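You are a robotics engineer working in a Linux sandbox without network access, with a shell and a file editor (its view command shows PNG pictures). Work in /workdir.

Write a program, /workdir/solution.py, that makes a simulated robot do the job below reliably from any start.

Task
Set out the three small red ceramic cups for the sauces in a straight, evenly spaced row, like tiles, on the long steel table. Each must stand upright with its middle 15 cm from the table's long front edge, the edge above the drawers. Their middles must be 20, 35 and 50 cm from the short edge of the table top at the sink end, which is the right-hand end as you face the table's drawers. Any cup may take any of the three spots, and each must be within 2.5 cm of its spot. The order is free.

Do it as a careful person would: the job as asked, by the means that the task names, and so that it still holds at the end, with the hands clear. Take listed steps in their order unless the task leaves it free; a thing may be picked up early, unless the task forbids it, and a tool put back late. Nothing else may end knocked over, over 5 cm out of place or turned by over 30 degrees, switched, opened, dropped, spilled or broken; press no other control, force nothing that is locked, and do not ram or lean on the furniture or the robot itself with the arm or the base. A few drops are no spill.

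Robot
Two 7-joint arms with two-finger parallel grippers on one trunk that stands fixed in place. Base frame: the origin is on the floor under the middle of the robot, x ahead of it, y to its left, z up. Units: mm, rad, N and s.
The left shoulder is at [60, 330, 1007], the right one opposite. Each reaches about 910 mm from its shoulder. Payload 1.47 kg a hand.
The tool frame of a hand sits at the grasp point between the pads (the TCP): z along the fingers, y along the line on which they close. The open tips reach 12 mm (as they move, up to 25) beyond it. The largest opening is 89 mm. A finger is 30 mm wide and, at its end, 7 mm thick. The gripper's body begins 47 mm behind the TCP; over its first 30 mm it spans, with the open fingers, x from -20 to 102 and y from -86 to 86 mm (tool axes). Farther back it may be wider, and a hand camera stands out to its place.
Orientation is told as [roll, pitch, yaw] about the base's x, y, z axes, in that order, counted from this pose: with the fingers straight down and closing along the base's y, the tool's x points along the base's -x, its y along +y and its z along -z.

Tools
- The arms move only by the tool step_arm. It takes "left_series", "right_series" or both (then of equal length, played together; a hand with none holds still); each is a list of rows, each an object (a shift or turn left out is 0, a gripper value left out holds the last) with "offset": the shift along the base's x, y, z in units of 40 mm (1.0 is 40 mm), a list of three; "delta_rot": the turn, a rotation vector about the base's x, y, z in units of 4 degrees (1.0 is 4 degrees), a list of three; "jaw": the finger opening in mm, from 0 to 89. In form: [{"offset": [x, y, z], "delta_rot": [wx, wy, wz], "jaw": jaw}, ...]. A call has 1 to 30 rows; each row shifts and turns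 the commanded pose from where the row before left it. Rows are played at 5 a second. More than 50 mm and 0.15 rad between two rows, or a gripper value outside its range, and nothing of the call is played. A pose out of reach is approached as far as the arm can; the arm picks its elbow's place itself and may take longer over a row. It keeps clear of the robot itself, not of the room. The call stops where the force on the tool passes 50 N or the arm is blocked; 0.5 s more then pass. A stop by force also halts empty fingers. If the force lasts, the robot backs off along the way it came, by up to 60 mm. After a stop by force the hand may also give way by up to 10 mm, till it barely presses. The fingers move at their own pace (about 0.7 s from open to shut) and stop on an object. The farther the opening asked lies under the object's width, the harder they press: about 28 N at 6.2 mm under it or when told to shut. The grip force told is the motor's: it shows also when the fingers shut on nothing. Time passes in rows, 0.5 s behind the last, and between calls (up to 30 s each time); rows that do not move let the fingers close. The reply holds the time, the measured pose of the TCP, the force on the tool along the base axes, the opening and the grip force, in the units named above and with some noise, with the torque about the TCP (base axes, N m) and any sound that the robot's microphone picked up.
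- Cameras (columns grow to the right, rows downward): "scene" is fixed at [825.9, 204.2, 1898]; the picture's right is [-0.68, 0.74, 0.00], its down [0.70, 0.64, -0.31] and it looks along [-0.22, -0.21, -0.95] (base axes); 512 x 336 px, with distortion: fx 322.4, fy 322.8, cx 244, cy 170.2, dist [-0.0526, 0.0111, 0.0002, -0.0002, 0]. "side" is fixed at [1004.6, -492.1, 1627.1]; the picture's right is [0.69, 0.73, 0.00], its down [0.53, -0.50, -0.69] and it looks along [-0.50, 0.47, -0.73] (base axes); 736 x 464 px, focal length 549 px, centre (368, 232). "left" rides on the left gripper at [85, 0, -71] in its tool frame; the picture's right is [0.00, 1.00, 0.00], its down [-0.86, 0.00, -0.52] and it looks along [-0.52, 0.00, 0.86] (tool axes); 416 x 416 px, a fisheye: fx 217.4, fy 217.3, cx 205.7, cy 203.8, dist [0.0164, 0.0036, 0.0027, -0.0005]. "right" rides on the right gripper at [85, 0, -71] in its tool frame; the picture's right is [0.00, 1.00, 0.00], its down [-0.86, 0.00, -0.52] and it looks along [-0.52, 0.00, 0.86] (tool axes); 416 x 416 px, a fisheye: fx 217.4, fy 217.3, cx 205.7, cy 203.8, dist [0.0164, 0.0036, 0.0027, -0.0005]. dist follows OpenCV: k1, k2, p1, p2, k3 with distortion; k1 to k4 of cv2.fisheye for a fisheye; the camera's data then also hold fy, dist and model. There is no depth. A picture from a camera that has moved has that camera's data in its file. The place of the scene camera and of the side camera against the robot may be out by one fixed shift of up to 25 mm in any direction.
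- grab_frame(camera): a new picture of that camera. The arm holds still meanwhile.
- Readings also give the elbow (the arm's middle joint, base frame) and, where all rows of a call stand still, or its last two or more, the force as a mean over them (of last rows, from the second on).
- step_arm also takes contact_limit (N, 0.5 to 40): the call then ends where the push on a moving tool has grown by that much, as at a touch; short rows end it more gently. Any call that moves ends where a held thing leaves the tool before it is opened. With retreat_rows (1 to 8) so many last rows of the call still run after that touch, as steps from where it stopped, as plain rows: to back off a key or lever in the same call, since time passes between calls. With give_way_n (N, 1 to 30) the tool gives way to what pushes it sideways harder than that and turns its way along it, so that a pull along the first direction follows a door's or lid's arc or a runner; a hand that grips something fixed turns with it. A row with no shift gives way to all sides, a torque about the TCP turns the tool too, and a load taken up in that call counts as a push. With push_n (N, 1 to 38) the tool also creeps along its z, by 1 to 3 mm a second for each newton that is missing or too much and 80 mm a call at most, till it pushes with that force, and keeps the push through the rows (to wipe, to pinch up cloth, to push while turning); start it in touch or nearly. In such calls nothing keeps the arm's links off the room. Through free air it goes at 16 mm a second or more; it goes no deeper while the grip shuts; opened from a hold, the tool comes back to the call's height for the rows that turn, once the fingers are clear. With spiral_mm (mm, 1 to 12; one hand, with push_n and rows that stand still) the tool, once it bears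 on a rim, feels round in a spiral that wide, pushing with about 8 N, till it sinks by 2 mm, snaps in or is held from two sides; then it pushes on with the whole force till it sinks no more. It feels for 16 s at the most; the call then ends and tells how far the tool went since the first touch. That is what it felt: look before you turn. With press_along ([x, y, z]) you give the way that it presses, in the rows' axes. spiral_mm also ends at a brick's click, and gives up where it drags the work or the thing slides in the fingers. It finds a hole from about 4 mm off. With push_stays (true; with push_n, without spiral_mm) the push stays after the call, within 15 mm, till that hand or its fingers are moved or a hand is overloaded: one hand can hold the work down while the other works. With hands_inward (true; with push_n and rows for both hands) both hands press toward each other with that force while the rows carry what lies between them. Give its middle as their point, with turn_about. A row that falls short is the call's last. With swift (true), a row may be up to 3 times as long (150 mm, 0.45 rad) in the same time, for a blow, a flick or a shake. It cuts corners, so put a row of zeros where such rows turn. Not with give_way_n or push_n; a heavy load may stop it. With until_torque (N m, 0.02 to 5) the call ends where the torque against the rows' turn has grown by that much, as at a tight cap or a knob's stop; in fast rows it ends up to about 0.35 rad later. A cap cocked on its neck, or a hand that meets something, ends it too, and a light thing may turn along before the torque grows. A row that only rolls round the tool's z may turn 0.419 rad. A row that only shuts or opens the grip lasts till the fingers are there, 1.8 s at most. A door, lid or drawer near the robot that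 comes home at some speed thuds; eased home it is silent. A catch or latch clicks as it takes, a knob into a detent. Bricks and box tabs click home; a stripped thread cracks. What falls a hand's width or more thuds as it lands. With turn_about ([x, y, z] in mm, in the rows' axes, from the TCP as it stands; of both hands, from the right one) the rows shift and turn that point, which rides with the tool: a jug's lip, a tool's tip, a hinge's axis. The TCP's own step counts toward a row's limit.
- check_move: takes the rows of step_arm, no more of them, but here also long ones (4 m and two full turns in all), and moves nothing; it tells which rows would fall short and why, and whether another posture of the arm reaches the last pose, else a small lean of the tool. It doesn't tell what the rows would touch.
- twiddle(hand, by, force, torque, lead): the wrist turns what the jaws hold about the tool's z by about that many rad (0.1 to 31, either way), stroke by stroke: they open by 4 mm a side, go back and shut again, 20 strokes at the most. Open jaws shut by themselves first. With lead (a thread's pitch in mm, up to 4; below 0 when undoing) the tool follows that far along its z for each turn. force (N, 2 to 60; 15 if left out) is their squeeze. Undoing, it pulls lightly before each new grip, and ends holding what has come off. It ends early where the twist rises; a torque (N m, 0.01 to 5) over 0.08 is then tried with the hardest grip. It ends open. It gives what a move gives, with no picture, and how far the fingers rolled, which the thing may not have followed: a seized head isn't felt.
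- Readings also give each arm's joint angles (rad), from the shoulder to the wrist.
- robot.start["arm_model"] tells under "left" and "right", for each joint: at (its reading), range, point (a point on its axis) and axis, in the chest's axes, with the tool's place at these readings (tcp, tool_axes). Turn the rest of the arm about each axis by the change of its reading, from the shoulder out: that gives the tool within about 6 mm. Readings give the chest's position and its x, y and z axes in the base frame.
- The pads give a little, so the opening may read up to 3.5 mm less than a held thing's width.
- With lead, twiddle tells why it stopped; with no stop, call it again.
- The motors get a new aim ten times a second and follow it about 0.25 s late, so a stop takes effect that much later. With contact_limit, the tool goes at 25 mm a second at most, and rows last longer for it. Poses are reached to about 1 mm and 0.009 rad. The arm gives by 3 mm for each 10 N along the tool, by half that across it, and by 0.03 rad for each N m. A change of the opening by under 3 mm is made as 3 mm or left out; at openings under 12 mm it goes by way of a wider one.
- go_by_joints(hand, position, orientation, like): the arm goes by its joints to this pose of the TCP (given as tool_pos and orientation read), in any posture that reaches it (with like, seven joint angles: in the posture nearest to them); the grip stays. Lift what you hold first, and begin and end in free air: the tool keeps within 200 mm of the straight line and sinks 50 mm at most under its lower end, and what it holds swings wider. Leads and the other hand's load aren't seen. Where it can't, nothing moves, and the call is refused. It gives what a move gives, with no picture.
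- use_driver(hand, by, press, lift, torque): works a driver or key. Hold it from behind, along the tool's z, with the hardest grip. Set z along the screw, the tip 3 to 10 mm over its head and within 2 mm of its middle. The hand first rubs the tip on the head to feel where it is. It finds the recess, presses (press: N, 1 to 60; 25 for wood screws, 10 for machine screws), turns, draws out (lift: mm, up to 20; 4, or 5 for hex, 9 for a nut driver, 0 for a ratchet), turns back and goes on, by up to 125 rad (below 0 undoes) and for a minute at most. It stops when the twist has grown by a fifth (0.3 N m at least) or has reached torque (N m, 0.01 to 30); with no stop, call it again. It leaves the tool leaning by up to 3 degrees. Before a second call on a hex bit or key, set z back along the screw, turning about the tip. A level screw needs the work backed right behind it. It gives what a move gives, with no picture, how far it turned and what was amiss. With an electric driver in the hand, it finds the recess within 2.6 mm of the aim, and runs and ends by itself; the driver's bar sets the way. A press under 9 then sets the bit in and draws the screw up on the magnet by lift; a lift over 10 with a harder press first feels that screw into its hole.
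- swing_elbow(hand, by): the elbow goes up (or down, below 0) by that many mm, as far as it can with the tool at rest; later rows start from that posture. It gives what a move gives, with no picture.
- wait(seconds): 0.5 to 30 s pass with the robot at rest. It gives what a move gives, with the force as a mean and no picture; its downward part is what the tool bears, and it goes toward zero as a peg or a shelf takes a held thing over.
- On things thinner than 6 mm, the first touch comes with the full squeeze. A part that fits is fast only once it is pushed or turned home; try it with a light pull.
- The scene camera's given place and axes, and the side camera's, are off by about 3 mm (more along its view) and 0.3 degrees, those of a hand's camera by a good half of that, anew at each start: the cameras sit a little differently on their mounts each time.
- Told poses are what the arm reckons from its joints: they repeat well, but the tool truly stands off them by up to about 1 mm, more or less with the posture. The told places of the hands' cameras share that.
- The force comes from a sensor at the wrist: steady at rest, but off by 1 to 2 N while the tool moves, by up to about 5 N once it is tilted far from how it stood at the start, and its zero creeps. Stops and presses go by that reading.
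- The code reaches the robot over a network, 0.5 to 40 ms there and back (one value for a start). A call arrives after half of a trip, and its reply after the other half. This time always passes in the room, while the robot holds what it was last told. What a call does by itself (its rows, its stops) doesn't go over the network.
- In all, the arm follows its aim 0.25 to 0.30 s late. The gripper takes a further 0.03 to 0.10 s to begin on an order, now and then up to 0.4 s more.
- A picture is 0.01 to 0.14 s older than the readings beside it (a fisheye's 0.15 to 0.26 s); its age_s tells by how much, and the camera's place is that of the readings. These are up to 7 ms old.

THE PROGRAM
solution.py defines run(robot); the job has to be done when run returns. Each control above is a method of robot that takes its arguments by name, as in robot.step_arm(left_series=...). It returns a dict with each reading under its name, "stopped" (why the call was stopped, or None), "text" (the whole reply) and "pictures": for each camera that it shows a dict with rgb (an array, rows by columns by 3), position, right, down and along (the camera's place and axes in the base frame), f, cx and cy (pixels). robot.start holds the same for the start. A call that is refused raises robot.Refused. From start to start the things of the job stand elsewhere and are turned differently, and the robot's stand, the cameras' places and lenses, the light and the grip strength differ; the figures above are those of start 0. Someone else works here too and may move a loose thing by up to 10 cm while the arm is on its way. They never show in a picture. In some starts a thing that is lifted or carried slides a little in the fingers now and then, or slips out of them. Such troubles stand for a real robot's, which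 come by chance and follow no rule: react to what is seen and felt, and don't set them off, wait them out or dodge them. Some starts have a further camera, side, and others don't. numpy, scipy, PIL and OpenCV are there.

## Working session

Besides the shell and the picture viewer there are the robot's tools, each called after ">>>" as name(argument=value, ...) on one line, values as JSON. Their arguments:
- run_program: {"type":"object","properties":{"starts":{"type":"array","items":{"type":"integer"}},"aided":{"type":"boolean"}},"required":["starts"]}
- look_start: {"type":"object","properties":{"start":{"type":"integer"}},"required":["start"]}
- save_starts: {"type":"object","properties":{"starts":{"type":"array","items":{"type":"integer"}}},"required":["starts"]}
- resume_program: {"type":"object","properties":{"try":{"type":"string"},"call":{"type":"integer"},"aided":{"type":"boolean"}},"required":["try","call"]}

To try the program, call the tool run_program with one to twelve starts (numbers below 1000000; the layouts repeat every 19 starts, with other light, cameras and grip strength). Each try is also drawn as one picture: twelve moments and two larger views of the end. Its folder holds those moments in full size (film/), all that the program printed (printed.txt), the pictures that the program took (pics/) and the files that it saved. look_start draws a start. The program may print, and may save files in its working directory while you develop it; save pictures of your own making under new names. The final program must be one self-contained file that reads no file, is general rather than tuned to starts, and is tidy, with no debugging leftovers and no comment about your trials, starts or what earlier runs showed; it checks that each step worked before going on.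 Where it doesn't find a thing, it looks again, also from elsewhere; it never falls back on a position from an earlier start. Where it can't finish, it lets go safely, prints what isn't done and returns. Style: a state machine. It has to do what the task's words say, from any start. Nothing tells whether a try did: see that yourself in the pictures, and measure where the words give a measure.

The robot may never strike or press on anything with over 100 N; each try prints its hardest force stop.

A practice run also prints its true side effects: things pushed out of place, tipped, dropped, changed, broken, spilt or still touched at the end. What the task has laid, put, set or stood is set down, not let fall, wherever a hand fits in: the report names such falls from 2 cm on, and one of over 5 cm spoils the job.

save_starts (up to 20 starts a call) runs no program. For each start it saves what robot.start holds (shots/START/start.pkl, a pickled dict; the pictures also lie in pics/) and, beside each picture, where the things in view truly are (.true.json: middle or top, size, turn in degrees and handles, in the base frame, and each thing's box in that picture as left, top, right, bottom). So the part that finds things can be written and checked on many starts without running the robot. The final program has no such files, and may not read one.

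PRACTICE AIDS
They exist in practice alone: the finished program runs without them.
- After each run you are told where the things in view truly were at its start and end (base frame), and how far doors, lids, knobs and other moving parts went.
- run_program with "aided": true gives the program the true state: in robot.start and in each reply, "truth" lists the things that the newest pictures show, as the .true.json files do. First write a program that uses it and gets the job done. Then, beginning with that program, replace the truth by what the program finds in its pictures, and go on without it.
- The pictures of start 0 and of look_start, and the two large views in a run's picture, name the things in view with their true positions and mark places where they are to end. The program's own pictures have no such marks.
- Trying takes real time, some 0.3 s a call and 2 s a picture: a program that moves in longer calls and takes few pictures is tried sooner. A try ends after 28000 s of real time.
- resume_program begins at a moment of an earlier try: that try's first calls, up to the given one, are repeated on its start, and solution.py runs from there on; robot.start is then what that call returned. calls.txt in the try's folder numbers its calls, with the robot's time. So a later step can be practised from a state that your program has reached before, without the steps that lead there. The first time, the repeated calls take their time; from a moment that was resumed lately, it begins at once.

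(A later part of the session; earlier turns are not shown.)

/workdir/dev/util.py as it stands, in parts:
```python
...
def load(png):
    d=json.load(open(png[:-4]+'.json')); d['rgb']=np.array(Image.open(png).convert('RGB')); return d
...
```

View /workdir/runs/004_start113/film.png

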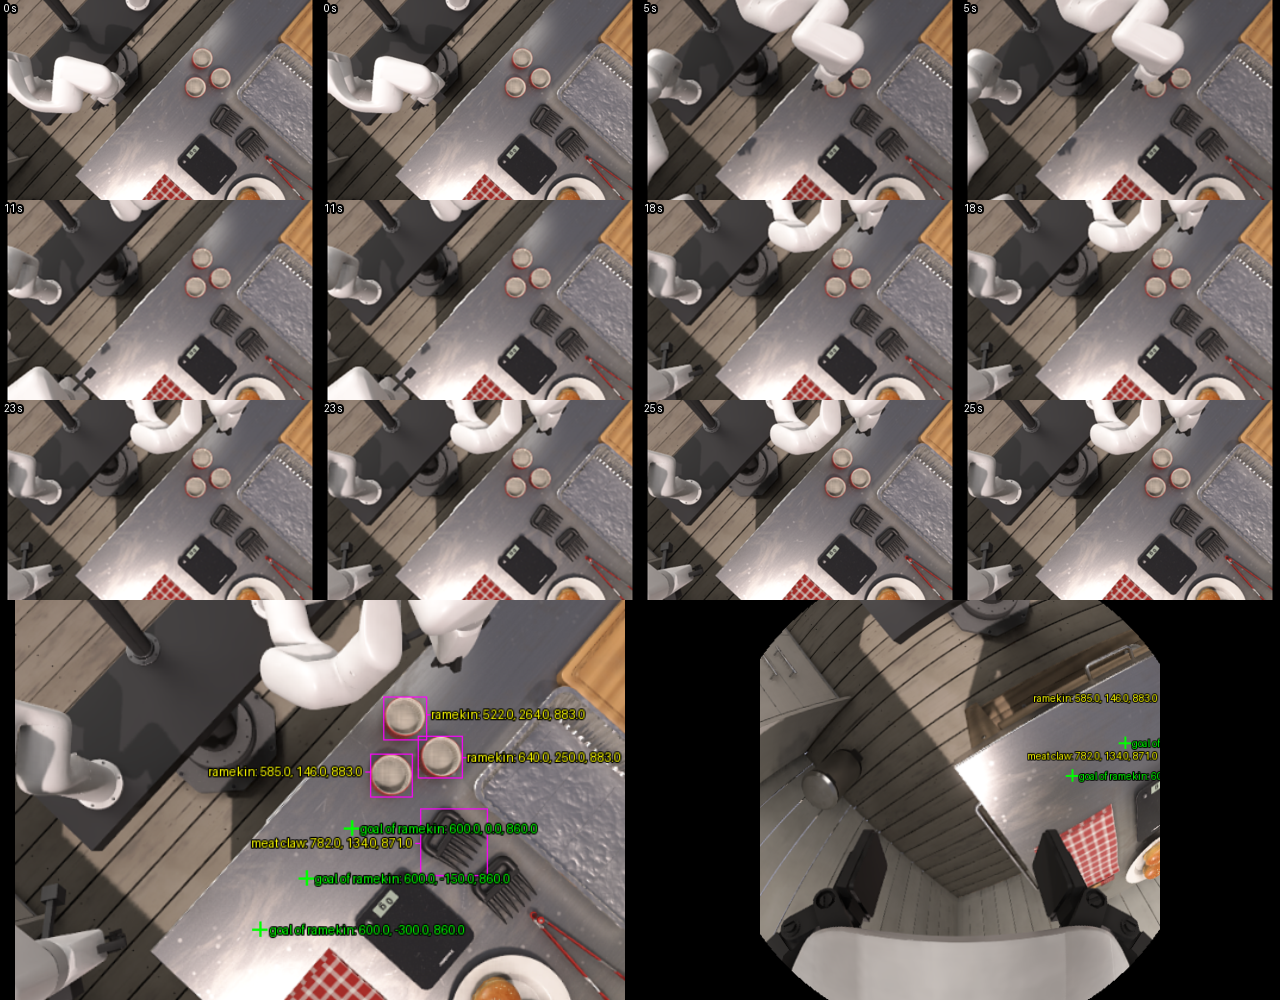

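```bash
cd /workdir; mkdir -p dev/data; for d in runs/00[34]_start*; do cp $d/log.pkl dev/data/${d##*start}.pkl; done; cat > dev/vision.py <<'E'
import cv2
import numpy as np
from scipy.ndimage import gaussian_filter1d, maximum_filter

CUP_RADIUS = 45.0
CUP_HEIGHT = 45.5
RIM_RADIUS = 42.5       # where the cream lining meets the red glaze
TABLE_HEIGHTS = (740.0, 980.0)

CELL = 2.0
GRID_X = np.arange(250.0, 1000.0, CELL)
GRID_Y = np.arange(-950.0, 950.0, CELL)
GRID = np.stack(np.meshgrid(GRID_X, GRID_Y, indexing="ij"), axis=-1).astype(np.float32)


def at_height(points, z):
    """Lifts points of the floor plan to the height z."""
    points = np.asarray(points)
    return np.concatenate([points, np.full_like(points[..., :1], z)], axis=-1)


def heading(angle):
    return np.stack([np.cos(angle), np.sin(angle)], axis=-1)


class View:
    """A picture of a hand's fisheye camera, read at points of the room."""

    FIELD = np.radians(60.0)

    def __init__(self, picture):
        self.position = np.array(picture["position"], np.float32)
        self.axes = np.array([picture[k] for k in ("right", "down", "along")], np.float32)
        self.focal = np.array([picture["f"], picture["fy"]], np.float32)
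        self.centre = np.array([picture["cx"], picture["cy"]], np.float32)
        self.distortion = [float(k) for k in picture["dist"]]
        rgb = picture["rgb"].astype(np.float32)
        # The room is mostly grey, so its median colour gives cast and exposure.
        lit = rgb[rgb.min(axis=2) > 20].reshape(-1, 3)
        tint = np.median(lit / lit.mean(axis=1, keepdims=True), axis=0)
        self.colour = rgb / (tint * np.median(lit))
        red, green, blue = cv2.split(self.colour)
        excess = red - green - np.maximum(green - blue, 0)
        self.redness = np.clip(excess / (red + 0.25), 0, 1)

    def sample(self, image, points):
        """Reads an image at a 2D array of points; NaN where they are out of view."""
        local = (points.astype(np.float32) - self.position) @ self.axes.T
        off_axis = np.hypot(local[..., 0], local[..., 1]) + 1e-6
        angle = np.arctan2(off_axis, local[..., 2])
        k1, k2, k3, k4 = self.distortion
        a2 = angle * angle
        bent = angle * (1 + a2 * (k1 + a2 * (k2 + a2 * (k3 + a2 * k4))))
        pixels = local[..., :2] * (bent / off_axis)[..., None] * self.focal + self.centre
        pixels[angle > self.FIELD] = -10
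        return cv2.remap(image, pixels, None, cv2.INTER_LINEAR, borderValue=(np.nan,) * 4)

    def slant(self, point):
        """The angle from the vertical under which a point is seen."""
        ray = point - self.position
        return np.arctan2(np.hypot(ray[0], ray[1]), -ray[2])


def rim_kernel():
    span = np.arange(-50.0, 50.1, CELL)
    radius = np.hypot(*np.meshgrid(span, span))
    glaze = (radius > RIM_RADIUS) & (radius < RIM_RADIUS + 4)
    lining = (radius > RIM_RADIUS - 7) & (radius < RIM_RADIUS - 1.5)
    inside = radius < RIM_RADIUS - 7
    return (glaze / glaze.sum() - lining / lining.sum() - inside / inside.sum()).astype(np.float32)


RIM_KERNEL = rim_kernel()


def rim_map(view, rim_z):
    """For each grid cell: how much it looks like the middle of a red ring round a pale disc."""
    redness = np.nan_to_num(view.sample(view.redness, at_height(GRID, rim_z)))
    return np.maximum(cv2.filter2D(np.minimum(redness, 0.35), -1, RIM_KERNEL), 0)


def peaks(score, count):
    """The places and values of the highest peaks that lie a cup's radius apart."""
    is_peak = (score == maximum_filter(score, size=int(2 * CUP_RADIUS / CELL))) & (score > 0)
    order = np.argsort(-score[is_peak])[:count]
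    return GRID[is_peak][order].astype(float), score[is_peak][order]


def find_rim_height(views):
    """The height at which the rims of all views have the right size and coincide."""
    def agreement(z):
        return peaks(sum(np.sqrt(rim_map(view, z)) for view in views), 3)[1].sum()

    coarse = max(np.arange(*TABLE_HEIGHTS, 12.0) + CUP_HEIGHT, key=agreement)
    return max(coarse + np.arange(-9.0, 9.1, 1.5), key=agreement)


def fit_rim(view, guess, rim_z, debug=False):
    spokes = heading(np.linspace(0, 2 * np.pi, 72, endpoint=False))
    design = np.column_stack([spokes, np.ones(len(spokes))])
    centre = np.array(guess, float)
    for reach in (7.0, 4.0):
        offsets = np.arange(-reach - 2, reach + 2.1, 0.25)
        points = centre + spokes[:, None] * (RIM_RADIUS + offsets)[:, None]
        profile = view.sample(view.redness, at_height(points, rim_z))
        rise = np.nan_to_num(profile[:, 16:] - profile[:, :-16])
        slope = np.nan_to_num(gaussian_filter1d(profile, 3, axis=1, order=1))[:, 8:-8]
        best = slope.argmax(axis=1)
        found = offsets[8:-8][best]
        strength = np.clip(rise[np.arange(len(best)), best] / 0.12, 0, 1)
        weight = strength
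        for scale in (4.0, 2.0, 1.0, 1.0):
            w = np.sqrt(weight)[:, None]
            prior = np.diag([0.05, 0.05, 1.5])
            shift = np.linalg.lstsq(np.vstack([design * w, prior]), np.r_[found * w[:, 0], 0, 0, 0], rcond=None)[0]
            miss = found - design @ shift
            weight = strength / (1 + (miss / scale) ** 2) ** 2
        centre += shift[:2]
    support = np.mean(strength * (np.abs(miss) < 1.5))
    points = centre + spokes[:, None] * np.linspace(5, RIM_RADIUS - 6, 8)[:, None]
    inside = view.sample(view.redness, at_height(points, rim_z))
    return centre, shift[2], support, np.mean(inside > 0.2), np.mean(np.isnan(inside))
E
cat > dev/t1.py <<'E'
import sys,glob,pickle,time; sys.path.insert(0,'dev')
from vision import *
np.set_printoptions(precision=2,suppress=True,linewidth=200)
TP=[];FP=[];miss=[]
for f in sorted(glob.glob('dev/data/*.pkl')):
    D=pickle.load(open(f,'rb'))
    V=[(t,c,View(p),tr) for t,c,p,tr in D['log']]
    t0=time.time()
    z=find_rim_height([v for t,c,v,tr in V if t in('A','B')])
    print(f,z,round(time.time()-t0,1))
    for t,c,v,tr in V:
        cups=np.array([x['centre'][:2] for x in tr if x['name']=='ramekin']+[list(x) for x in D['cups']])
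        P,S=peaks(rim_map(v,905.5),8)
        for p,s in zip(P,S):
            cen,dr,sup,ins,nan=fit_rim(v,p,905.5)
            d=np.linalg.norm(cups-cen,axis=1); e=cen-cups[d.argmin()]
            row=(f[-7:-4],t,c,np.r_[s,dr,sup,ins,nan,np.degrees(v.slant(np.r_[cen,905.5])),e,cen])
            (TP if d.min()<12 else FP).append(row)
pickle.dump((TP,FP),open('/tmp/tp.pkl','wb'))
for t in ['start','A','B','C','H1','H2','H3']:
    A=np.array([r[3] for r in TP if r[1]==t and r[3][2]>.35]); print(t,len(A),'\n',np.percentile(A[:,:8],[0,5,50,95,100],axis=0))
print('FP'); 
for r in sorted(FP,key=lambda r:-r[3][2])[:15]: print(r)
print('weak TP')
for r in sorted([r for r in TP if r[1] in 'ABC'],key=lambda r:r[3][2])[:15]: print(r)
E
python3 dev/t1.py
```

```text
dev/data/100.pkl 905.5 5.4
dev/data/101.pkl 908.5 4.8
dev/data/102.pkl 907.0 4.9
dev/data/103.pkl 902.5 4.5
dev/data/104.pkl 905.5 4.5
dev/data/105.pkl 907.0 4.5
dev/data/106.pkl 905.5 4.7
dev/data/107.pkl 902.5 4.9
dev/data/108.pkl 908.5 4.7
dev/data/109.pkl 902.5 4.7
dev/data/110.pkl 904.0 4.7
dev/data/111.pkl 902.5 5.1
dev/data/112.pkl 905.5 4.9
dev/data/113.pkl 904.0 4.7
dev/data/114.pkl 904.0 4.7
dev/data/115.pkl 904.0 4.5
start 56 
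 [[ 0.06 -1.65  0.36  0.    0.   38.32 -8.54 -9.33]
 [ 0.09 -1.19  0.37  0.    0.   43.45 -5.97 -5.78]
 [ 0.12 -0.31  0.49  0.    0.   52.96 -1.47 -1.3 ]
 [ 0.15  1.6   0.66  0.01  0.   61.57  2.17  1.03]
 [ 0.17  2.46  0.69  0.03  0.35 62.38  3.9   2.92]]
A 66 
 [[ 0.08 -1.64  0.36  0.    0.    5.51 -5.27 -4.91]
 [ 0.08 -1.21  0.43  0.    0.   16.41 -4.11 -4.46]
 [ 0.14 -0.42  0.67  0.    0.   36.9  -1.22 -0.26]
 [ 0.19  0.37  0.92  0.    0.   52.23  3.3   2.79]
 [ 0.2   1.22  0.98  0.    0.7  56.84  4.24  6.22]]
B 50 
 [[ 0.07 -1.57  0.4   0.    0.   16.78 -5.12 -8.46]
 [ 0.08 -1.5   0.43  0.    0.   23.83 -4.17 -4.89]
 [ 0.14 -0.54  0.62  0.    0.   37.05 -2.37 -0.74]
 [ 0.17  0.02  0.85  0.    0.   50.34  1.71  2.64]
 [ 0.19  0.51  0.91  0.    0.5  54.01  1.82  3.78]]
C 78 
 [[ 0.07 -1.36  0.37  0.    0.   12.56 -6.38 -7.28]
 [ 0.09 -1.27  0.41  0.    0.   20.54 -4.24 -5.8 ]
 [ 0.13 -0.41  0.63  0.    0.   42.44 -0.52 -0.78]
 [ 0.17  0.44  0.88  0.    0.19 55.59  3.06  2.85]
 [ 0.19  0.96  0.96  0.    0.57 59.8   4.12  5.68]]
H1 54 
 [[ 0.08 -1.29  0.36  0.    0.   18.71 -3.63 -3.47]
 [ 0.1  -0.75  0.44  0.    0.   21.88 -1.49 -2.89]
 [ 0.18  0.08  0.91  0.    0.   32.25  1.25  0.17]
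 [ 0.21  0.93  1.    0.    0.18 53.33  5.17  3.62]
 [ 0.23  1.12  1.    0.    0.84 65.56  6.45  6.25]]
H2 48 
 [[ 0.08 -1.17  0.36  0.    0.   18.77 -2.01 -5.28]
 [ 0.08 -1.05  0.4   0.    0.   31.44 -1.16 -3.98]
 [ 0.16  0.18  0.82  0.    0.   40.45  1.56  0.16]
 [ 0.19  1.42  0.87  0.    0.51 63.    3.39  3.7 ]
 [ 0.2   1.81  0.89  0.    0.8  68.66  4.4   4.18]]
H3 38 
 [[ 0.08 -1.87  0.38  0.    0.   18.92 -3.71 -5.62]
 [ 0.09 -1.19  0.46  0.    0.   35.95 -1.91 -3.62]
 [ 0.13 -0.04  0.7   0.    0.   56.67  0.92  0.54]
 [ 0.16  2.17  0.76  0.    0.07 58.36  4.27  4.19]
 [ 0.17  3.63  0.81  0.    0.64 70.22  8.37  4.84]]
FP
('114', 'H2', 'left', array([  0.15,  -0.83,   0.76,   0.  ,   0.  ,  39.14,  12.89, -21.73, 745.89, 177.27]))
('114', 'B', 'right', array([   0.07,    0.12,    0.28,    0.  ,    0.  ,   54.69,  222.88, -480.35,  902.88, -419.35]))
('107', 'B', 'right', array([   0.07,    0.08,    0.25,    0.  ,    0.  ,   53.62,  272.69, -289.94,  885.69, -418.94]))
('104', 'B', 'right', array([   0.06,    0.27,    0.24,    0.  ,    0.  ,   52.98,  171.6 , -396.02,  874.6 , -412.02]))
('101', 'H3', 'left', array([  0.04,  -0.05,   0.24,   0.  ,   0.  ,  74.82,  -7.9 ,  10.68, 532.1 , 382.68]))
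('109', 'B', 'right', array([   0.07,   -0.24,    0.24,    0.  ,    0.  ,   53.78,  315.71, -359.2 ,  885.71, -419.2 ]))
('106', 'C', 'left', array([  0.04,   0.02,   0.23,   0.  ,   0.  ,  38.2 , -89.43, -16.68, 549.57, 204.32]))
('113', 'B', 'right', array([   0.05,   -0.5 ,    0.22,    0.  ,    0.  ,   52.93,  288.69, -548.7 ,  873.69, -402.7 ]))
('105', 'H1', 'left', array([  0.06,   0.1 ,   0.22,   0.  ,   0.  ,  58.45,  11.11, -40.12, 561.11, 405.88]))
('103', 'H2', 'left', array([  0.06,  -0.  ,   0.22,   0.  ,   0.  ,  34.72,  37.79, -79.1 , 656.79, 283.9 ]))
('102', 'B', 'right', array([   0.05,   -0.53,    0.21,    0.  ,    0.  ,   53.5 ,  342.45, -452.66,  882.45, -401.66]))
('108', 'C', 'right', array([   0.04,    0.13,    0.21,    0.  ,    0.  ,   50.61,  145.28, -224.01,  800.28, -324.01]))
('103', 'B', 'right', array([   0.05,   -0.75,    0.21,    0.  ,    0.  ,   52.81,  255.46, -315.47,  872.46, -407.47]))
('112', 'H3', 'left', array([  0.06,   0.24,   0.21,   0.  ,   0.  ,  58.83,  17.24,  -2.62, 683.24, 246.38]))
('115', 'A', 'left', array([  0.03,   0.27,   0.21,   0.  ,   0.  ,  33.08, -81.07, -22.12, 565.93,  73.88]))
weak TP
('105', 'A', 'right', array([  0.06,  -0.06,   0.22,   0.  ,   0.95,  56.79,  -1.45,  -0.8 , 655.55, 187.2 ]))
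('104', 'A', 'right', array([  0.06,  -0.01,   0.22,   0.  ,   0.96,  58.05,  -6.88,  -5.58, 679.12, 203.42]))
('110', 'A', 'right', array([  0.07,  -0.1 ,   0.22,   0.  ,   0.93,  55.02,  -1.37,  -0.92, 599.63, 168.08]))
('104', 'C', 'right', array([  0.06,  -0.05,   0.23,   0.  ,   0.6 ,  62.12,  -7.15,  -8.22, 703.85, 493.78]))
('108', 'C', 'right', array([  0.06,   0.14,   0.26,   0.  ,   0.91,  60.06,  -4.1 ,   0.11, 624.9 , 469.11]))
('114', 'A', 'right', array([  0.06,  -0.26,   0.29,   0.  ,   0.56,  58.98,   1.29,  -2.8 , 734.29, 196.2 ]))
('107', 'A', 'right', array([  0.07,  -0.34,   0.32,   0.  ,   0.45,  58.8 ,  -6.3 ,  -7.01, 733.7 , 192.99]))
('103', 'B', 'right', array([  0.09,  -0.01,   0.35,   0.  ,   0.71,  50.83,   0.01,  -1.11, 617.01, -93.11]))
('103', 'A', 'right', array([  0.08,  -0.11,   0.36,   0.  ,   0.49,  56.84,  -3.82,  -4.32, 689.18, 172.68]))
('111', 'C', 'right', array([  0.08,  -0.5 ,   0.37,   0.  ,   0.06,  59.8 ,  -1.18,  -6.2 , 685.82, 441.8 ]))
('113', 'C', 'left', array([  0.07,  -1.17,   0.39,   0.  ,   0.  ,  38.72,   0.39,   3.16, 640.39, 253.16]))
('115', 'C', 'left', array([  0.09,  -0.49,   0.4 ,   0.  ,   0.57,  51.2 ,   0.76,   5.05, 647.76, 101.05]))
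('111', 'B', 'left', array([  0.08,  -1.01,   0.4 ,   0.  ,   0.  ,  30.19,  -0.17,   1.5 , 624.83,   8.5 ]))
('107', 'A', 'left', array([   0.09,   -0.99,    0.4 ,    0.  ,    0.23,   52.28,   -1.29,    6.22,  611.71, -122.78]))
('101', 'C', 'right', array([  0.09,  -0.59,   0.41,   0.  ,   0.17,  54.27,   3.37,  -5.89, 543.37, 366.11]))
```

```bash
cd /workdir; cat > dev/t2.py <<'E'
import sys,glob,pickle,time; sys.path.insert(0,'dev')
from vision import *
from PIL import Image
TP,FP=pickle.load(open('/tmp/tp.pkl','rb'))
L=sorted([r for r in TP if r[1] in 'ABC' and r[3][4]==0],key=lambda r:r[3][2])[:6]+sorted(FP,key=lambda r:-r[3][2])[1:3]
rows=[[],[]]
for s,t,c,a in L:
    D=pickle.load(open(f'dev/data/{s}.pkl','rb'))
    v=View([p for tt,cc,p,tr in D['log'] if tt==t and cc==c][0])
    g=np.stack(np.meshgrid(np.arange(-100,100,1.),np.arange(-100,100,1.),indexing='ij'),-1)+a[-2:]
    im=np.clip(np.nan_to_num(v.sample(v.colour,at_height(g,905.5)))*110,0,255).astype(np.uint8)
    r=np.clip(np.nan_to_num(v.sample(v.redness,at_height(g,905.5)))*600,0,255).astype(np.uint8)
    rows[0].append(im); rows[1].append(np.dstack([r]*3)); print(s,t,c,np.round(a,2))
Image.fromarray(np.vstack([np.hstack(r) for r in rows])).save('/tmp/m.png')
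E
python3 dev/t2.py
```

```text
113 C left [ 7.0000e-02 -1.1700e+00  3.9000e-01  0.0000e+00  0.0000e+00  3.8720e+01
  3.9000e-01  3.1600e+00  6.4039e+02  2.5316e+02]
111 B left [ 8.0000e-02 -1.0100e+00  4.0000e-01  0.0000e+00  0.0000e+00  3.0190e+01
 -1.7000e-01  1.5000e+00  6.2483e+02  8.5000e+00]
107 B left [ 9.0000e-02 -1.5600e+00  4.2000e-01  0.0000e+00  0.0000e+00  3.9250e+01
 -2.8800e+00  3.7800e+00  6.1012e+02 -1.2522e+02]
115 B left [ 8.0000e-02 -1.2600e+00  4.2000e-01  0.0000e+00  0.0000e+00  3.4370e+01
 -2.6900e+00 -1.6800e+00  6.1631e+02 -5.8680e+01]
115 A left [ 9.0000e-02 -1.0300e+00  4.3000e-01  0.0000e+00  0.0000e+00  3.5990e+01
  2.7900e+00  1.2800e+00  6.4979e+02  9.7280e+01]
110 C right [ 9.0000e-02 -6.7000e-01  4.3000e-01  0.0000e+00  0.0000e+00  5.7380e+01
  4.5000e-01 -5.0000e-02  6.8745e+02  3.8095e+02]
114 B right [ 7.0000e-02  1.2000e-01  2.8000e-01  0.0000e+00  0.0000e+00  5.4690e+01
  2.2288e+02 -4.8035e+02  9.0288e+02 -4.1935e+02]
107 B right [ 7.0000e-02  8.0000e-02  2.5000e-01  0.0000e+00  0.0000e+00  5.3620e+01
  2.7269e+02 -2.8994e+02  8.8569e+02 -4.1894e+02]
```

View /tmp/m.png

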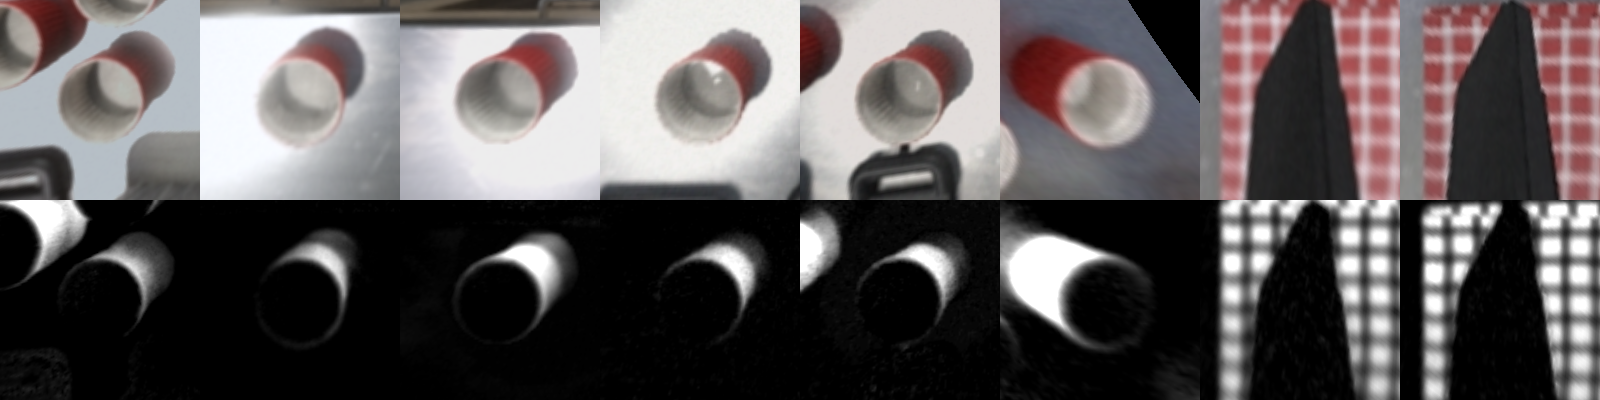

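```bash
cd /workdir; python3 - <<'E'
s=open('dev/vision.py').read()
s=s.replace("""        excess = red - green - np.maximum(green - blue, 0)
        self.redness = np.clip(excess / (red + 0.25), 0, 1)
""","""        self.redness = (red - green - 0.5 * np.maximum(green - blue, 0)) / (red + 0.25)
""")
s=s.replace("CUP_HEIGHT = 45.5","CUP_HEIGHT = 45.0")
s=s.replace("np.minimum(redness, 0.35)","np.clip(redness, 0, 0.35)")
i=s.index("def fit_rim")
s=s[:i]+'''def fit_rim(view, guess, rim_z):
    """Fits the rim near a guess. Gives its middle and the share of it that shows."""
    spokes = heading(np.linspace(0, 2 * np.pi, 72, endpoint=False))
    design = np.column_stack([spokes, np.ones(len(spokes))])
    keep_size = np.diag([0.05, 0.05, 1.5])
    centre = np.array(guess, float)

    def along_spokes(image, radii):
        return view.sample(image, at_height(centre + spokes[:, None] * radii[:, None], rim_z))

    for reach in (7.0, 4.0):
        offsets = np.arange(-reach, reach, 0.25)
        outer = along_spokes(view.redness, RIM_RADIUS + offsets + 1.5)
        inner = along_spokes(view.redness, RIM_RADIUS + offsets - 1.5)
        rise = gaussian_filter1d(np.nan_to_num(outer - inner), 2, axis=1)
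        found = offsets[rise.argmax(axis=1)]
        weight = strength = np.clip(rise.max(axis=1) / 0.07, 0, 1)
        for scale in (4.0, 2.0, 1.0, 1.0):
            weighted = design.T * weight
            shift = np.linalg.solve(weighted @ design + keep_size ** 2, weighted @ found)
            miss = found - design @ shift
            weight = strength / (1 + (miss / scale) ** 2) ** 2
        centre += shift[:2]
    radii = np.linspace(5, RIM_RADIUS - 5, 10)
    pale = (along_spokes(view.redness, radii) < 0.15)
    bright = along_spokes(view.colour, radii)[..., 1]
    return centre, shift[2], np.mean(strength * (np.abs(miss) < 1.5)), np.mean(pale), np.nanpercentile(np.nan_to_num(bright),50)


def step_maps(view, z):
    """Colour steps across x and across y on the plane at z; thin lines such as joints count little."""
    colour = view.sample(view.colour, at_height(GRID, z))
    seen = np.isfinite(colour[..., 0]).astype(np.uint8)
    seen = cv2.erode(seen, np.ones((9, 9), np.uint8))
    red, green, blue = cv2.split(np.log(np.nan_to_num(colour) + 0.1))
    tone = cv2.medianBlur(cv2.merge([green, 3 * (red - green), 3 * (blue - green)]), 5)
    steps = []
    for dx, dy in ((0, 1), (1, 0)):
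        slope = cv2.Sobel(cv2.GaussianBlur(tone, (0, 0), 1.0), cv2.CV_32F, dx, dy, scale=1 / 8)
        steps.append(np.linalg.norm(slope, axis=2) * seen)
    return steps
'''
open('dev/vision.py','w').write(s)
s=open('dev/t1.py').read()
s=s.replace("z=find_rim_height([v for t,c,v,tr in V if t in('A','B')])","z=0").replace("    print(f,z,round(time.time()-t0,1))\n","").replace("905.5","905.").replace("[0,5,50,95,100]","[0,50,100]").replace(">.35]",">.4 and r[3][3]>.9]").replace("[:15]","[:8]").replace("if r[1] in 'ABC']","if r[1] in 'ABC' and r[3][3]>.9]")
open('dev/t1.py','w').write(s)
E
python3 dev/t1.py; cat > dev/t3.py <<'E'
import sys,glob,pickle,time; sys.path.insert(0,'dev')
from vision import *
from PIL import Image
out=[]
for s in (101,104,111):
    D=pickle.load(open(f'dev/data/{s}.pkl','rb'))
    V=[View(p) for t,c,p,tr in D['log'] if t in 'ABC']
    S=np.array([step_maps(v,860) for v in V])
    S=np.sort(S,axis=0)[-2]
    out.append(np.hstack([np.clip(x*2500,0,255).astype(np.uint8)[:,100:850] for x in S]))
Image.fromarray(np.vstack(out)).save('/tmp/m.png')
E
python3 dev/t3.py
```

```text
start 55 
 [[ 0.06 -1.65  0.4   0.94  0.34 38.3  -7.47 -8.44]
 [ 0.11 -0.34  0.55  1.    1.51 52.88 -0.9  -1.16]
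 [ 0.16  2.41  0.72  1.    1.9  62.42  4.33  3.82]]
A 63 
 [[ 0.07 -2.17  0.5   0.99  0.91  5.48 -5.05 -4.72]
 [ 0.13 -0.62  0.73  1.    1.26 36.38 -0.97 -0.16]
 [ 0.19  1.19  1.    1.    1.65 53.19  4.15  3.16]]
B 48 
 [[ 0.06 -2.23  0.47  0.97  1.12 16.78 -5.2  -8.16]
 [ 0.13 -0.72  0.68  1.    1.34 36.98 -2.44 -0.78]
 [ 0.18  0.37  0.98  1.    1.72 54.05  2.11  3.82]]
C 72 
 [[ 0.05 -1.82  0.42  0.91  0.87 12.54 -6.01 -7.22]
 [ 0.13 -0.52  0.7   1.    1.35 41.06 -0.4  -0.92]
 [ 0.18  0.99  1.    1.    1.82 59.81  4.6   5.46]]
H1 51 
 [[ 0.06 -1.49  0.42  0.94  0.13 18.64 -3.37 -5.31]
 [ 0.18 -0.05  0.98  1.    1.3  32.23  1.    0.36]
 [ 0.22  1.02  1.    1.    1.54 65.57  5.81  6.17]]
H2 43 
 [[ 0.06 -1.37  0.43  1.    0.41 18.71 -1.96 -5.12]
 [ 0.16  0.08  0.89  1.    1.12 40.59  1.71  1.14]
 [ 0.2   1.68  0.94  1.    1.48 68.66  4.56  4.97]]
H3 36 
 [[ 0.06 -2.02  0.41  0.95  0.48 18.86 -2.81 -5.4 ]
 [ 0.13 -0.41  0.81  1.    0.79 56.57  1.16  0.54]
 [ 0.16  2.65  0.86  1.    1.48 70.24  5.12  5.04]]
FP
('114', 'H2', 'left', array([  0.15,  -1.02,   0.88,   1.  ,   1.11,  39.06,  13.04, -21.7 , 746.04, 177.3 ]))
('104', 'H2', 'left', array([   0.02,   -0.3 ,    0.35,    1.  ,    0.2 ,   65.6 ,   34.63, -145.06,  745.63,  356.94]))
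('103', 'B', 'right', array([   0.05,   -0.86,    0.32,    1.  ,    0.24,   52.85,  256.74, -315.68,  873.74, -407.68]))
('105', 'H1', 'left', array([  0.06,   0.74,   0.31,   1.  ,   0.15,  58.44,  11.98, -39.38, 561.98, 406.62]))
('104', 'H1', 'left', array([  0.03,  -0.2 ,   0.31,   1.  ,   0.2 ,  61.47,  57.44, -86.81, 768.44, 415.19]))
('101', 'H3', 'left', array([  0.04,   0.14,   0.31,   1.  ,   0.8 ,  74.81,  -8.56,  12.22, 531.44, 384.22]))
('105', 'H3', 'left', array([   0.04,   -1.38,    0.31,    0.99,    0.62,   68.7 , -123.38,   86.1 ,  533.62,  274.1 ]))
('104', 'B', 'right', array([   0.07,   -0.09,    0.3 ,    1.  ,    0.28,   52.95,  171.87, -396.  ,  874.87, -412.  ]))
weak TP
('111', 'C', 'right', array([  0.07,  -0.47,   0.42,   0.91,   1.24,  59.81,  -0.7 ,  -5.31, 686.3 , 442.69]))
('113', 'C', 'left', array([  0.05,  -1.73,   0.44,   1.  ,   1.01,  38.62,   0.2 ,   3.5 , 640.2 , 253.5 ]))
('107', 'B', 'left', array([   0.08,   -2.23,    0.47,    1.  ,    1.26,   39.18,   -3.52,    3.6 ,  609.48, -125.4 ]))
('111', 'B', 'left', array([  0.08,  -1.39,   0.47,   1.  ,   1.57,  30.15,  -0.28,   1.5 , 624.72,   8.5 ]))
('113', 'A', 'left', array([  0.07,  -1.61,   0.5 ,   1.  ,   1.43,  25.54,   3.34,   3.  , 588.34, 149.  ]))
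('110', 'C', 'right', array([  0.1 ,  -0.3 ,   0.5 ,   0.98,   1.39,  53.01,   0.8 ,  -0.15, 740.8 , 249.85]))
('115', 'A', 'left', array([  0.09,  -1.49,   0.5 ,   1.  ,   1.08,  35.95,   2.57,   1.1 , 649.57,  97.1 ]))
('100', 'B', 'left', array([  0.07,  -1.36,   0.5 ,   1.  ,   1.34,  32.15,   0.45,  -0.  , 635.45,  -3.  ]))
```

View /tmp/m.png

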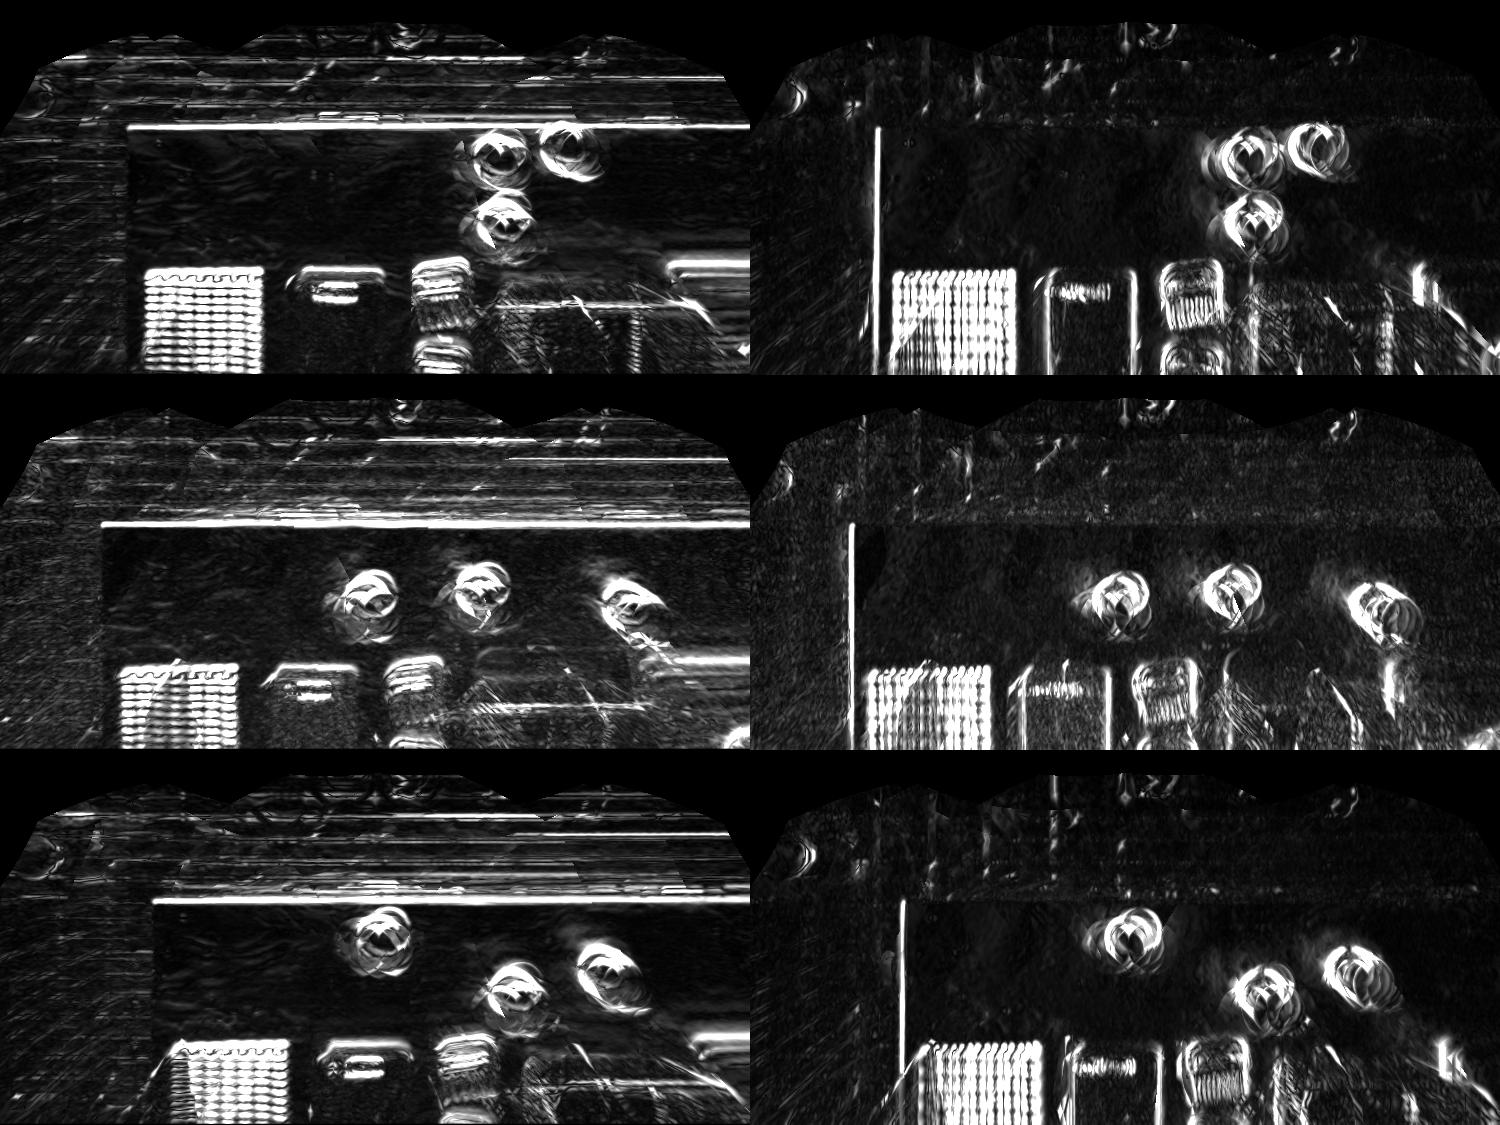

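```bash
cd /workdir; cat > solution.py <<'E'
import numpy as np, pickle
from scipy.spatial.transform import Rotation as Rot
SIDE={'left':1,'right':-1}
def heading(a): return np.array([np.cos(a),np.sin(a)])
def run(robot):
    st=dict(robot.start)
    def pose(h):
        o=np.array(st[h+'_orientation'],float); c=SIDE[h]*np.pi/2
        o[2]=(o[2]-c+np.pi)%(2*np.pi)-np.pi+c
        return np.r_[st[h+'_tool_pos'],o]
    def rows(a,b,n):
        P=np.linspace(a,b,n+1); R=Rot.from_euler('xyz',P[:,3:])
        w=np.degrees((R[1:]*R[:-1].inv()).as_rotvec())/4
        return [dict(offset=list(d/40),delta_rot=list(x)) for d,x in zip(np.diff(P[:,:3],axis=0),w)]
    def go(h,b,jaw=None,step=35,**kw):
        n=int(max(np.linalg.norm(np.array(b[:3])-pose(h)[:3])/step,np.linalg.norm(np.array(b[3:])-pose(h)[3:])/.12))+1
        s=rows(pose(h),np.array(b,float),n)
        if jaw is not None: s[0]['jaw']=jaw
        r=robot.step_arm(**{h+'_series':s},**kw); st.update(r)
        print('go',np.round(pose(h)-b,2),r[h+'_force'],r[h+'_wrist_torque'],r[h+'_grip_width'],r[h+'_joint angles'],(r['stopped'] or '')[:60])
    def fing(p): return Rot.from_euler('xyz',p[3:]).apply([0,0,-1])
    def grasp(h,c,psi,lean,z):
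        d=c-[60,330*SIDE[h]]; a=np.arctan2(d[1],d[0])+SIDE[h]*psi
        p=np.r_[c-40*heading(a),z,-SIDE[h]*.08,lean,a+SIDE[h]*np.pi/2]
        p[:3]-=9*fing(p); return p
    def stretch(h,p):
        f=fing(p); d=p[:3]-247*f-[60,330*SIDE[h],1007]; al=d@f
        return np.hypot(al,np.linalg.norm(d-al*f)-76)
    for h in SIDE:
        r=robot.go_by_joints(hand=h,position=[400,450*SIDE[h],1150],orientation=[0,0,SIDE[h]*.9],like=[-.34,-.2,0,1.75,0,1.65,-2.6]); st.update(r)
        print(h,r[h+'_joint angles'],r[h+'_tool_pos'],r[h+'_elbow'],r['time_s'],r['stopped'])
    for h in SIDE:
      for bear in (-.55,.1):
        for psi,lean in ((0,0),(-1,0),(1,0),(1,.4)):
            out=[]
            for want in (625,635,642,648):
                D=np.arange(600,900.); C=[np.array([60,330*SIDE[h]])+d*heading(bear*SIDE[h]) for d in D]
                i=np.argmin([abs(stretch(h,grasp(h,c,psi,lean,940))-want) for c in C])
                b=grasp(h,C[i],psi,lean,940)
                t=robot.check_move(**{h+'_series':rows(pose(h),b,4)})['text']
                out.append((want,int(D[i]),'ok' if 'every row' in t else t[t.find('short by'):][:30]))
            print(h,bear,psi,lean,out)
    c=np.array([t['centre'][:2] for t in robot.start['truth'] if t['name']=='ramekin']); c=c[c[:,1].argmin()]
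    for psi,lean in ((0,0),(1,.4)):
        go('left',grasp('left',c,psi,lean,980),jaw=34)
        robot.grab_frame(camera='left')
        go('left',grasp('left',c,psi,lean,940))
        robot.grab_frame(camera='left')
        go('left',grasp('left',c,psi,lean,890),step=10,contact_limit=5)
        go('left',pose('left'),jaw=0)
        go('left',grasp('left',c,psi,lean,915),step=10)
        r=robot.grab_frame(camera='left'); print([(t['centre'],t['tilt']) for t in r['truth'] if t['name']=='ramekin'])
        go('left',grasp('left',c,psi,lean,884),step=3,contact_limit=3)
        r=robot.grab_frame(camera='left'); print([(t['centre'],t['tilt']) for t in r['truth'] if t['name']=='ramekin'])
        go('left',pose('left'),jaw=34)
        go('left',grasp('left',c,psi,lean,980))
        r=robot.grab_frame(camera='left'); print([(t['centre'],t['tilt']) for t in r['truth'] if t['name']=='ramekin'])
E
```

```text
(no output)
```

>>> run_program(starts=[113], aided=true)

```text
start 113: the program ran to its end; ended at 37 s after 92 calls; force stops 0; side effects: none; picture: runs/006_start113/film.png
truly, at the start (base frame, mm): ramekin middle [585.0, 146.0, 883.0], turned 92.0 degrees; front of the carving table top [585.0, -50.0, 860.0], turned 0.0 degrees; ramekin middle [640.0, 250.0, 883.0], turned 0.0 degrees; ramekin middle [522.0, 264.0, 883.0], turned 95.0 degrees; kitchen scale tare button middle [764.0, -125.0, 879.0], slid to -0.0 (shut 0.0, open 2.0)
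truly, at the end (base frame, mm): ramekin middle [583.0, 148.0, 883.0], turned 96.0 degrees; front of the carving table top [585.0, -50.0, 860.0], turned 0.0 degrees; ramekin middle [640.0, 250.0, 883.0], turned 0.0 degrees; ramekin middle [522.0, 264.0, 883.0], turned 95.0 degrees; meat claw middle [782.0, 134.0, 871.0], turned 8.0 degrees; right table drawer middle [661.0, -40.0, 719.0], slid to 0.0 (shut 0.0, open 380.0); kitchen scale tare button middle [764.0, -125.0, 879.0], slid to -0.0 (shut 0.0, open 2.0); kitchen scale middle [850.0, -70.0, 869.0], turned -90.0 degrees; meat claw middle [937.0, 131.0, 871.0], turned -6.0 degrees
truly, parts that move: kitchen scale tare button slides from 0 (shut) to 2 (open) mm: -0 at the start, -0 to -0 on the way, -0 at the end; right table drawer slides from 0 (shut) to 380 (open) mm: 0 at the start, 0 to 0 on the way, 0 at the end
] 
go [-0.77  0.03 -0.97  0.   -0.    0.  ] [-0.2, 0.2, 0.0] [-0.01, -0.04, 0.01] 34.1 [0.084, 0.178, 0.264, 2.056, -0.066, 0.838, -1.522] 
go [ 0.5 -0.6  0.2  0.  -0.   0. ] [-0.3, 0.3, 0.0] [0.01, 0.09, 0.0] 7.9 [0.086, 0.183, 0.264, 2.049, -0.068, 0.843, -1.52] 
go [-0.77  0.23  0.33 -0.    0.    0.  ] [0.2, 0.2, -1.9] [0.0, 0.1, 0.01] 7.9 [0.08, 0.14, 0.267, 2.026, -0.047, 0.899, -1.536] 
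[([584.0, 147.0, 910.0], 1), ([640.0, 250.0, 883.0], 0), ([522.0, 264.0, 883.0], 0)]
go [ 0.53  0.43  5.13 -0.    0.    0.  ] [-0.1, 0.3, -1.9] [-0.01, 0.05, 0.0] 7.9 [0.082, 0.178, 0.264, 2.058, -0.063, 0.831, -1.525] stopped in row 11 (left hand): the force on the tool changed
[([585.0, 147.0, 884.0], 1), ([640.0, 250.0, 883.0], 0), ([522.0, 264.0, 883.0], 0)]
go [0.  0.  0.2 0.  0.  0. ] [-0.2, 0.1, 0.0] [0.0, -0.02, 0.0] 34.3 [0.082, 0.178, 0.264, 2.058, -0.063, 0.831, -1.525] 
go [-0.07  0.43 -0.27  0.    0.    0.  ] [0.1, 0.4, -0.3] [-0.06, 0.0, 0.0] 34.3 [0.075, 0.08, 0.271, 1.906, -0.024, 1.077, -1.553] 
[([585.0, 147.0, 883.0], 0), ([640.0, 250.0, 883.0], 0), ([522.0, 264.0, 883.0], 0)]
go [ 0.25 -0.59  0.64 -0.01  0.   -0.  ] [-0.1, 0.4, 0.2] [-0.05, -0.01, -0.01] 34.3 [0.087, -0.054, 0.272, 2.175, 0.244, 0.642, -0.698] 
go [ 0.45 -0.19  0.24 -0.    0.   -0.  ] [0.1, 0.3, 0.1] [-0.03, 0.01, -0.01] 34.3 [0.094, 0.003, 0.276, 2.234, 0.255, 0.531, -0.721] 
go [-0.55  0.11 -0.66 -0.    0.   -0.  ] [-0.5, 0.7, -0.1] [-0.11, -0.06, -0.01] 34.3 [0.101, 0.093, 0.281, 2.295, 0.272, 0.384, -0.75] 
go [-0.3   0.1   0.3   0.01 -0.    0.  ] [0.2, 0.2, -0.1] [-0.11, 0.02, -0.01] 10.8 [0.099, 0.091, 0.283, 2.292, 0.276, 0.391, -0.752] 
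go [ 0.75  0.01 -0.26  0.   -0.    0.  ] [-0.1, 0.4, -1.8] [-0.1, 0.03, 0.01] 10.8 [0.098, 0.049, 0.278, 2.26, 0.267, 0.466, -0.737] 
[([583.0, 148.0, 910.0], 2), ([640.0, 250.0, 883.0], 0), ([522.0, 264.0, 883.0], 0)]
go [-0.05  0.41  5.74 -0.    0.   -0.  ] [0.1, 0.3, -1.9] [-0.08, 0.07, -0.02] 10.8 [0.099, 0.093, 0.283, 2.295, 0.281, 0.379, -0.757] stopped in row 11 (left hand): the force on the tool changed
[([583.0, 148.0, 885.0], 3), ([640.0, 250.0, 883.0], 0), ([522.0, 264.0, 883.0], 0)]
go [ 0.1 -0.1  0.2  0.   0.   0. ] [-0.2, 0.2, -0.1] [-0.03, -0.03, 0.0] 34.1 [0.099, 0.093, 0.283, 2.295, 0.281, 0.379, -0.757] 
go [-0.35  0.61 -0.16 -0.   -0.   -0.  ] [-0.2, 0.3, -0.2] [-0.05, -0.04, 0.01] 34.3 [0.091, -0.052, 0.269, 2.175, 0.239, 0.646, -0.696] 
[([583.0, 148.0, 883.0], 0), ([640.0, 250.0, 883.0], 0), ([522.0, 264.0, 883.0], 0)]
```

```bash
cd /workdir; head -c 3000 runs/005_start113/printed.txt
```

```text
head: cannot open 'runs/005_start113/printed.txt' for reading: No such file or directory
```

```bash
cd /workdir; head -n 18 runs/006_start113/printed.txt
```

```text
left [-0.164, -0.365, -0.133, 1.876, -0.045, 1.623, -2.532] [399.8, 449.5, 1149.4] [3.8, 327.9, 1299.1] 6.3 None
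right [-0.178, -0.358, -0.122, 1.868, -0.042, 1.63, -2.539] [399.9, -450.0, 1149.9] [5.9, -327.1, 1300.1] 8.3 None
left -0.55 0 0 [(625, 734, 'ok'), (635, 745, 'ok'), (642, 752, 'ok'), (648, 758, 'ok')]
left -0.55 -1 0 [(625, 704, 'ok'), (635, 714, 'ok'), (642, 721, 'ok'), (648, 728, 'ok')]
left -0.55 1 0 [(625, 704, 'ok'), (635, 714, 'ok'), (642, 721, 'ok'), (648, 728, 'ok')]
left -0.55 1 0.4 [(625, 796, 'ok'), (635, 806, 'ok'), (642, 813, 'ok'), (648, 820, 'ok')]
left 0.1 0 0 [(625, 734, 'ok'), (635, 745, 'ok'), (642, 752, 'ok'), (648, 758, 'ok')]
left 0.1 -1 0 [(625, 704, 'ok'), (635, 714, 'ok'), (642, 721, 'ok'), (648, 728, 'ok')]
left 0.1 1 0 [(625, 704, 'ok'), (635, 714, 'ok'), (642, 721, 'ok'), (648, 728, 'ok')]
left 0.1 1 0.4 [(625, 796, 'ok'), (635, 806, 'ok'), (642, 813, 'ok'), (648, 820, 'ok')]
right -0.55 0 0 [(625, 734, 'ok'), (635, 745, 'ok'), (642, 752, 'ok'), (648, 758, 'ok')]
right -0.55 -1 0 [(625, 704, 'ok'), (635, 714, 'ok'), (642, 721, 'ok'), (648, 728, 'ok')]
right -0.55 1 0 [(625, 704, 'ok'), (635, 714, 'ok'), (642, 721, 'ok'), (648, 728, 'ok')]
right -0.55 1 0.4 [(625, 796, 'ok'), (635, 806, 'ok'), (642, 813, 'ok'), (648, 820, 'ok')]
right 0.1 0 0 [(625, 734, 'ok'), (635, 745, 'ok'), (642, 752, 'ok'), (648, 758, 'ok')]
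right 0.1 -1 0 [(625, 704, 'ok'), (635, 714, 'ok'), (642, 721, 'ok'), (648, 728, 'ok')]
right 0.1 1 0 [(625, 704, 'ok'), (635, 714, 'ok'), (642, 721, 'ok'), (648, 728, 'ok')]
right 0.1 1 0.4 [(625, 796, 'ok'), (635, 806, 'ok'), (642, 813, 'ok'), (648, 820, 'ok')]
```

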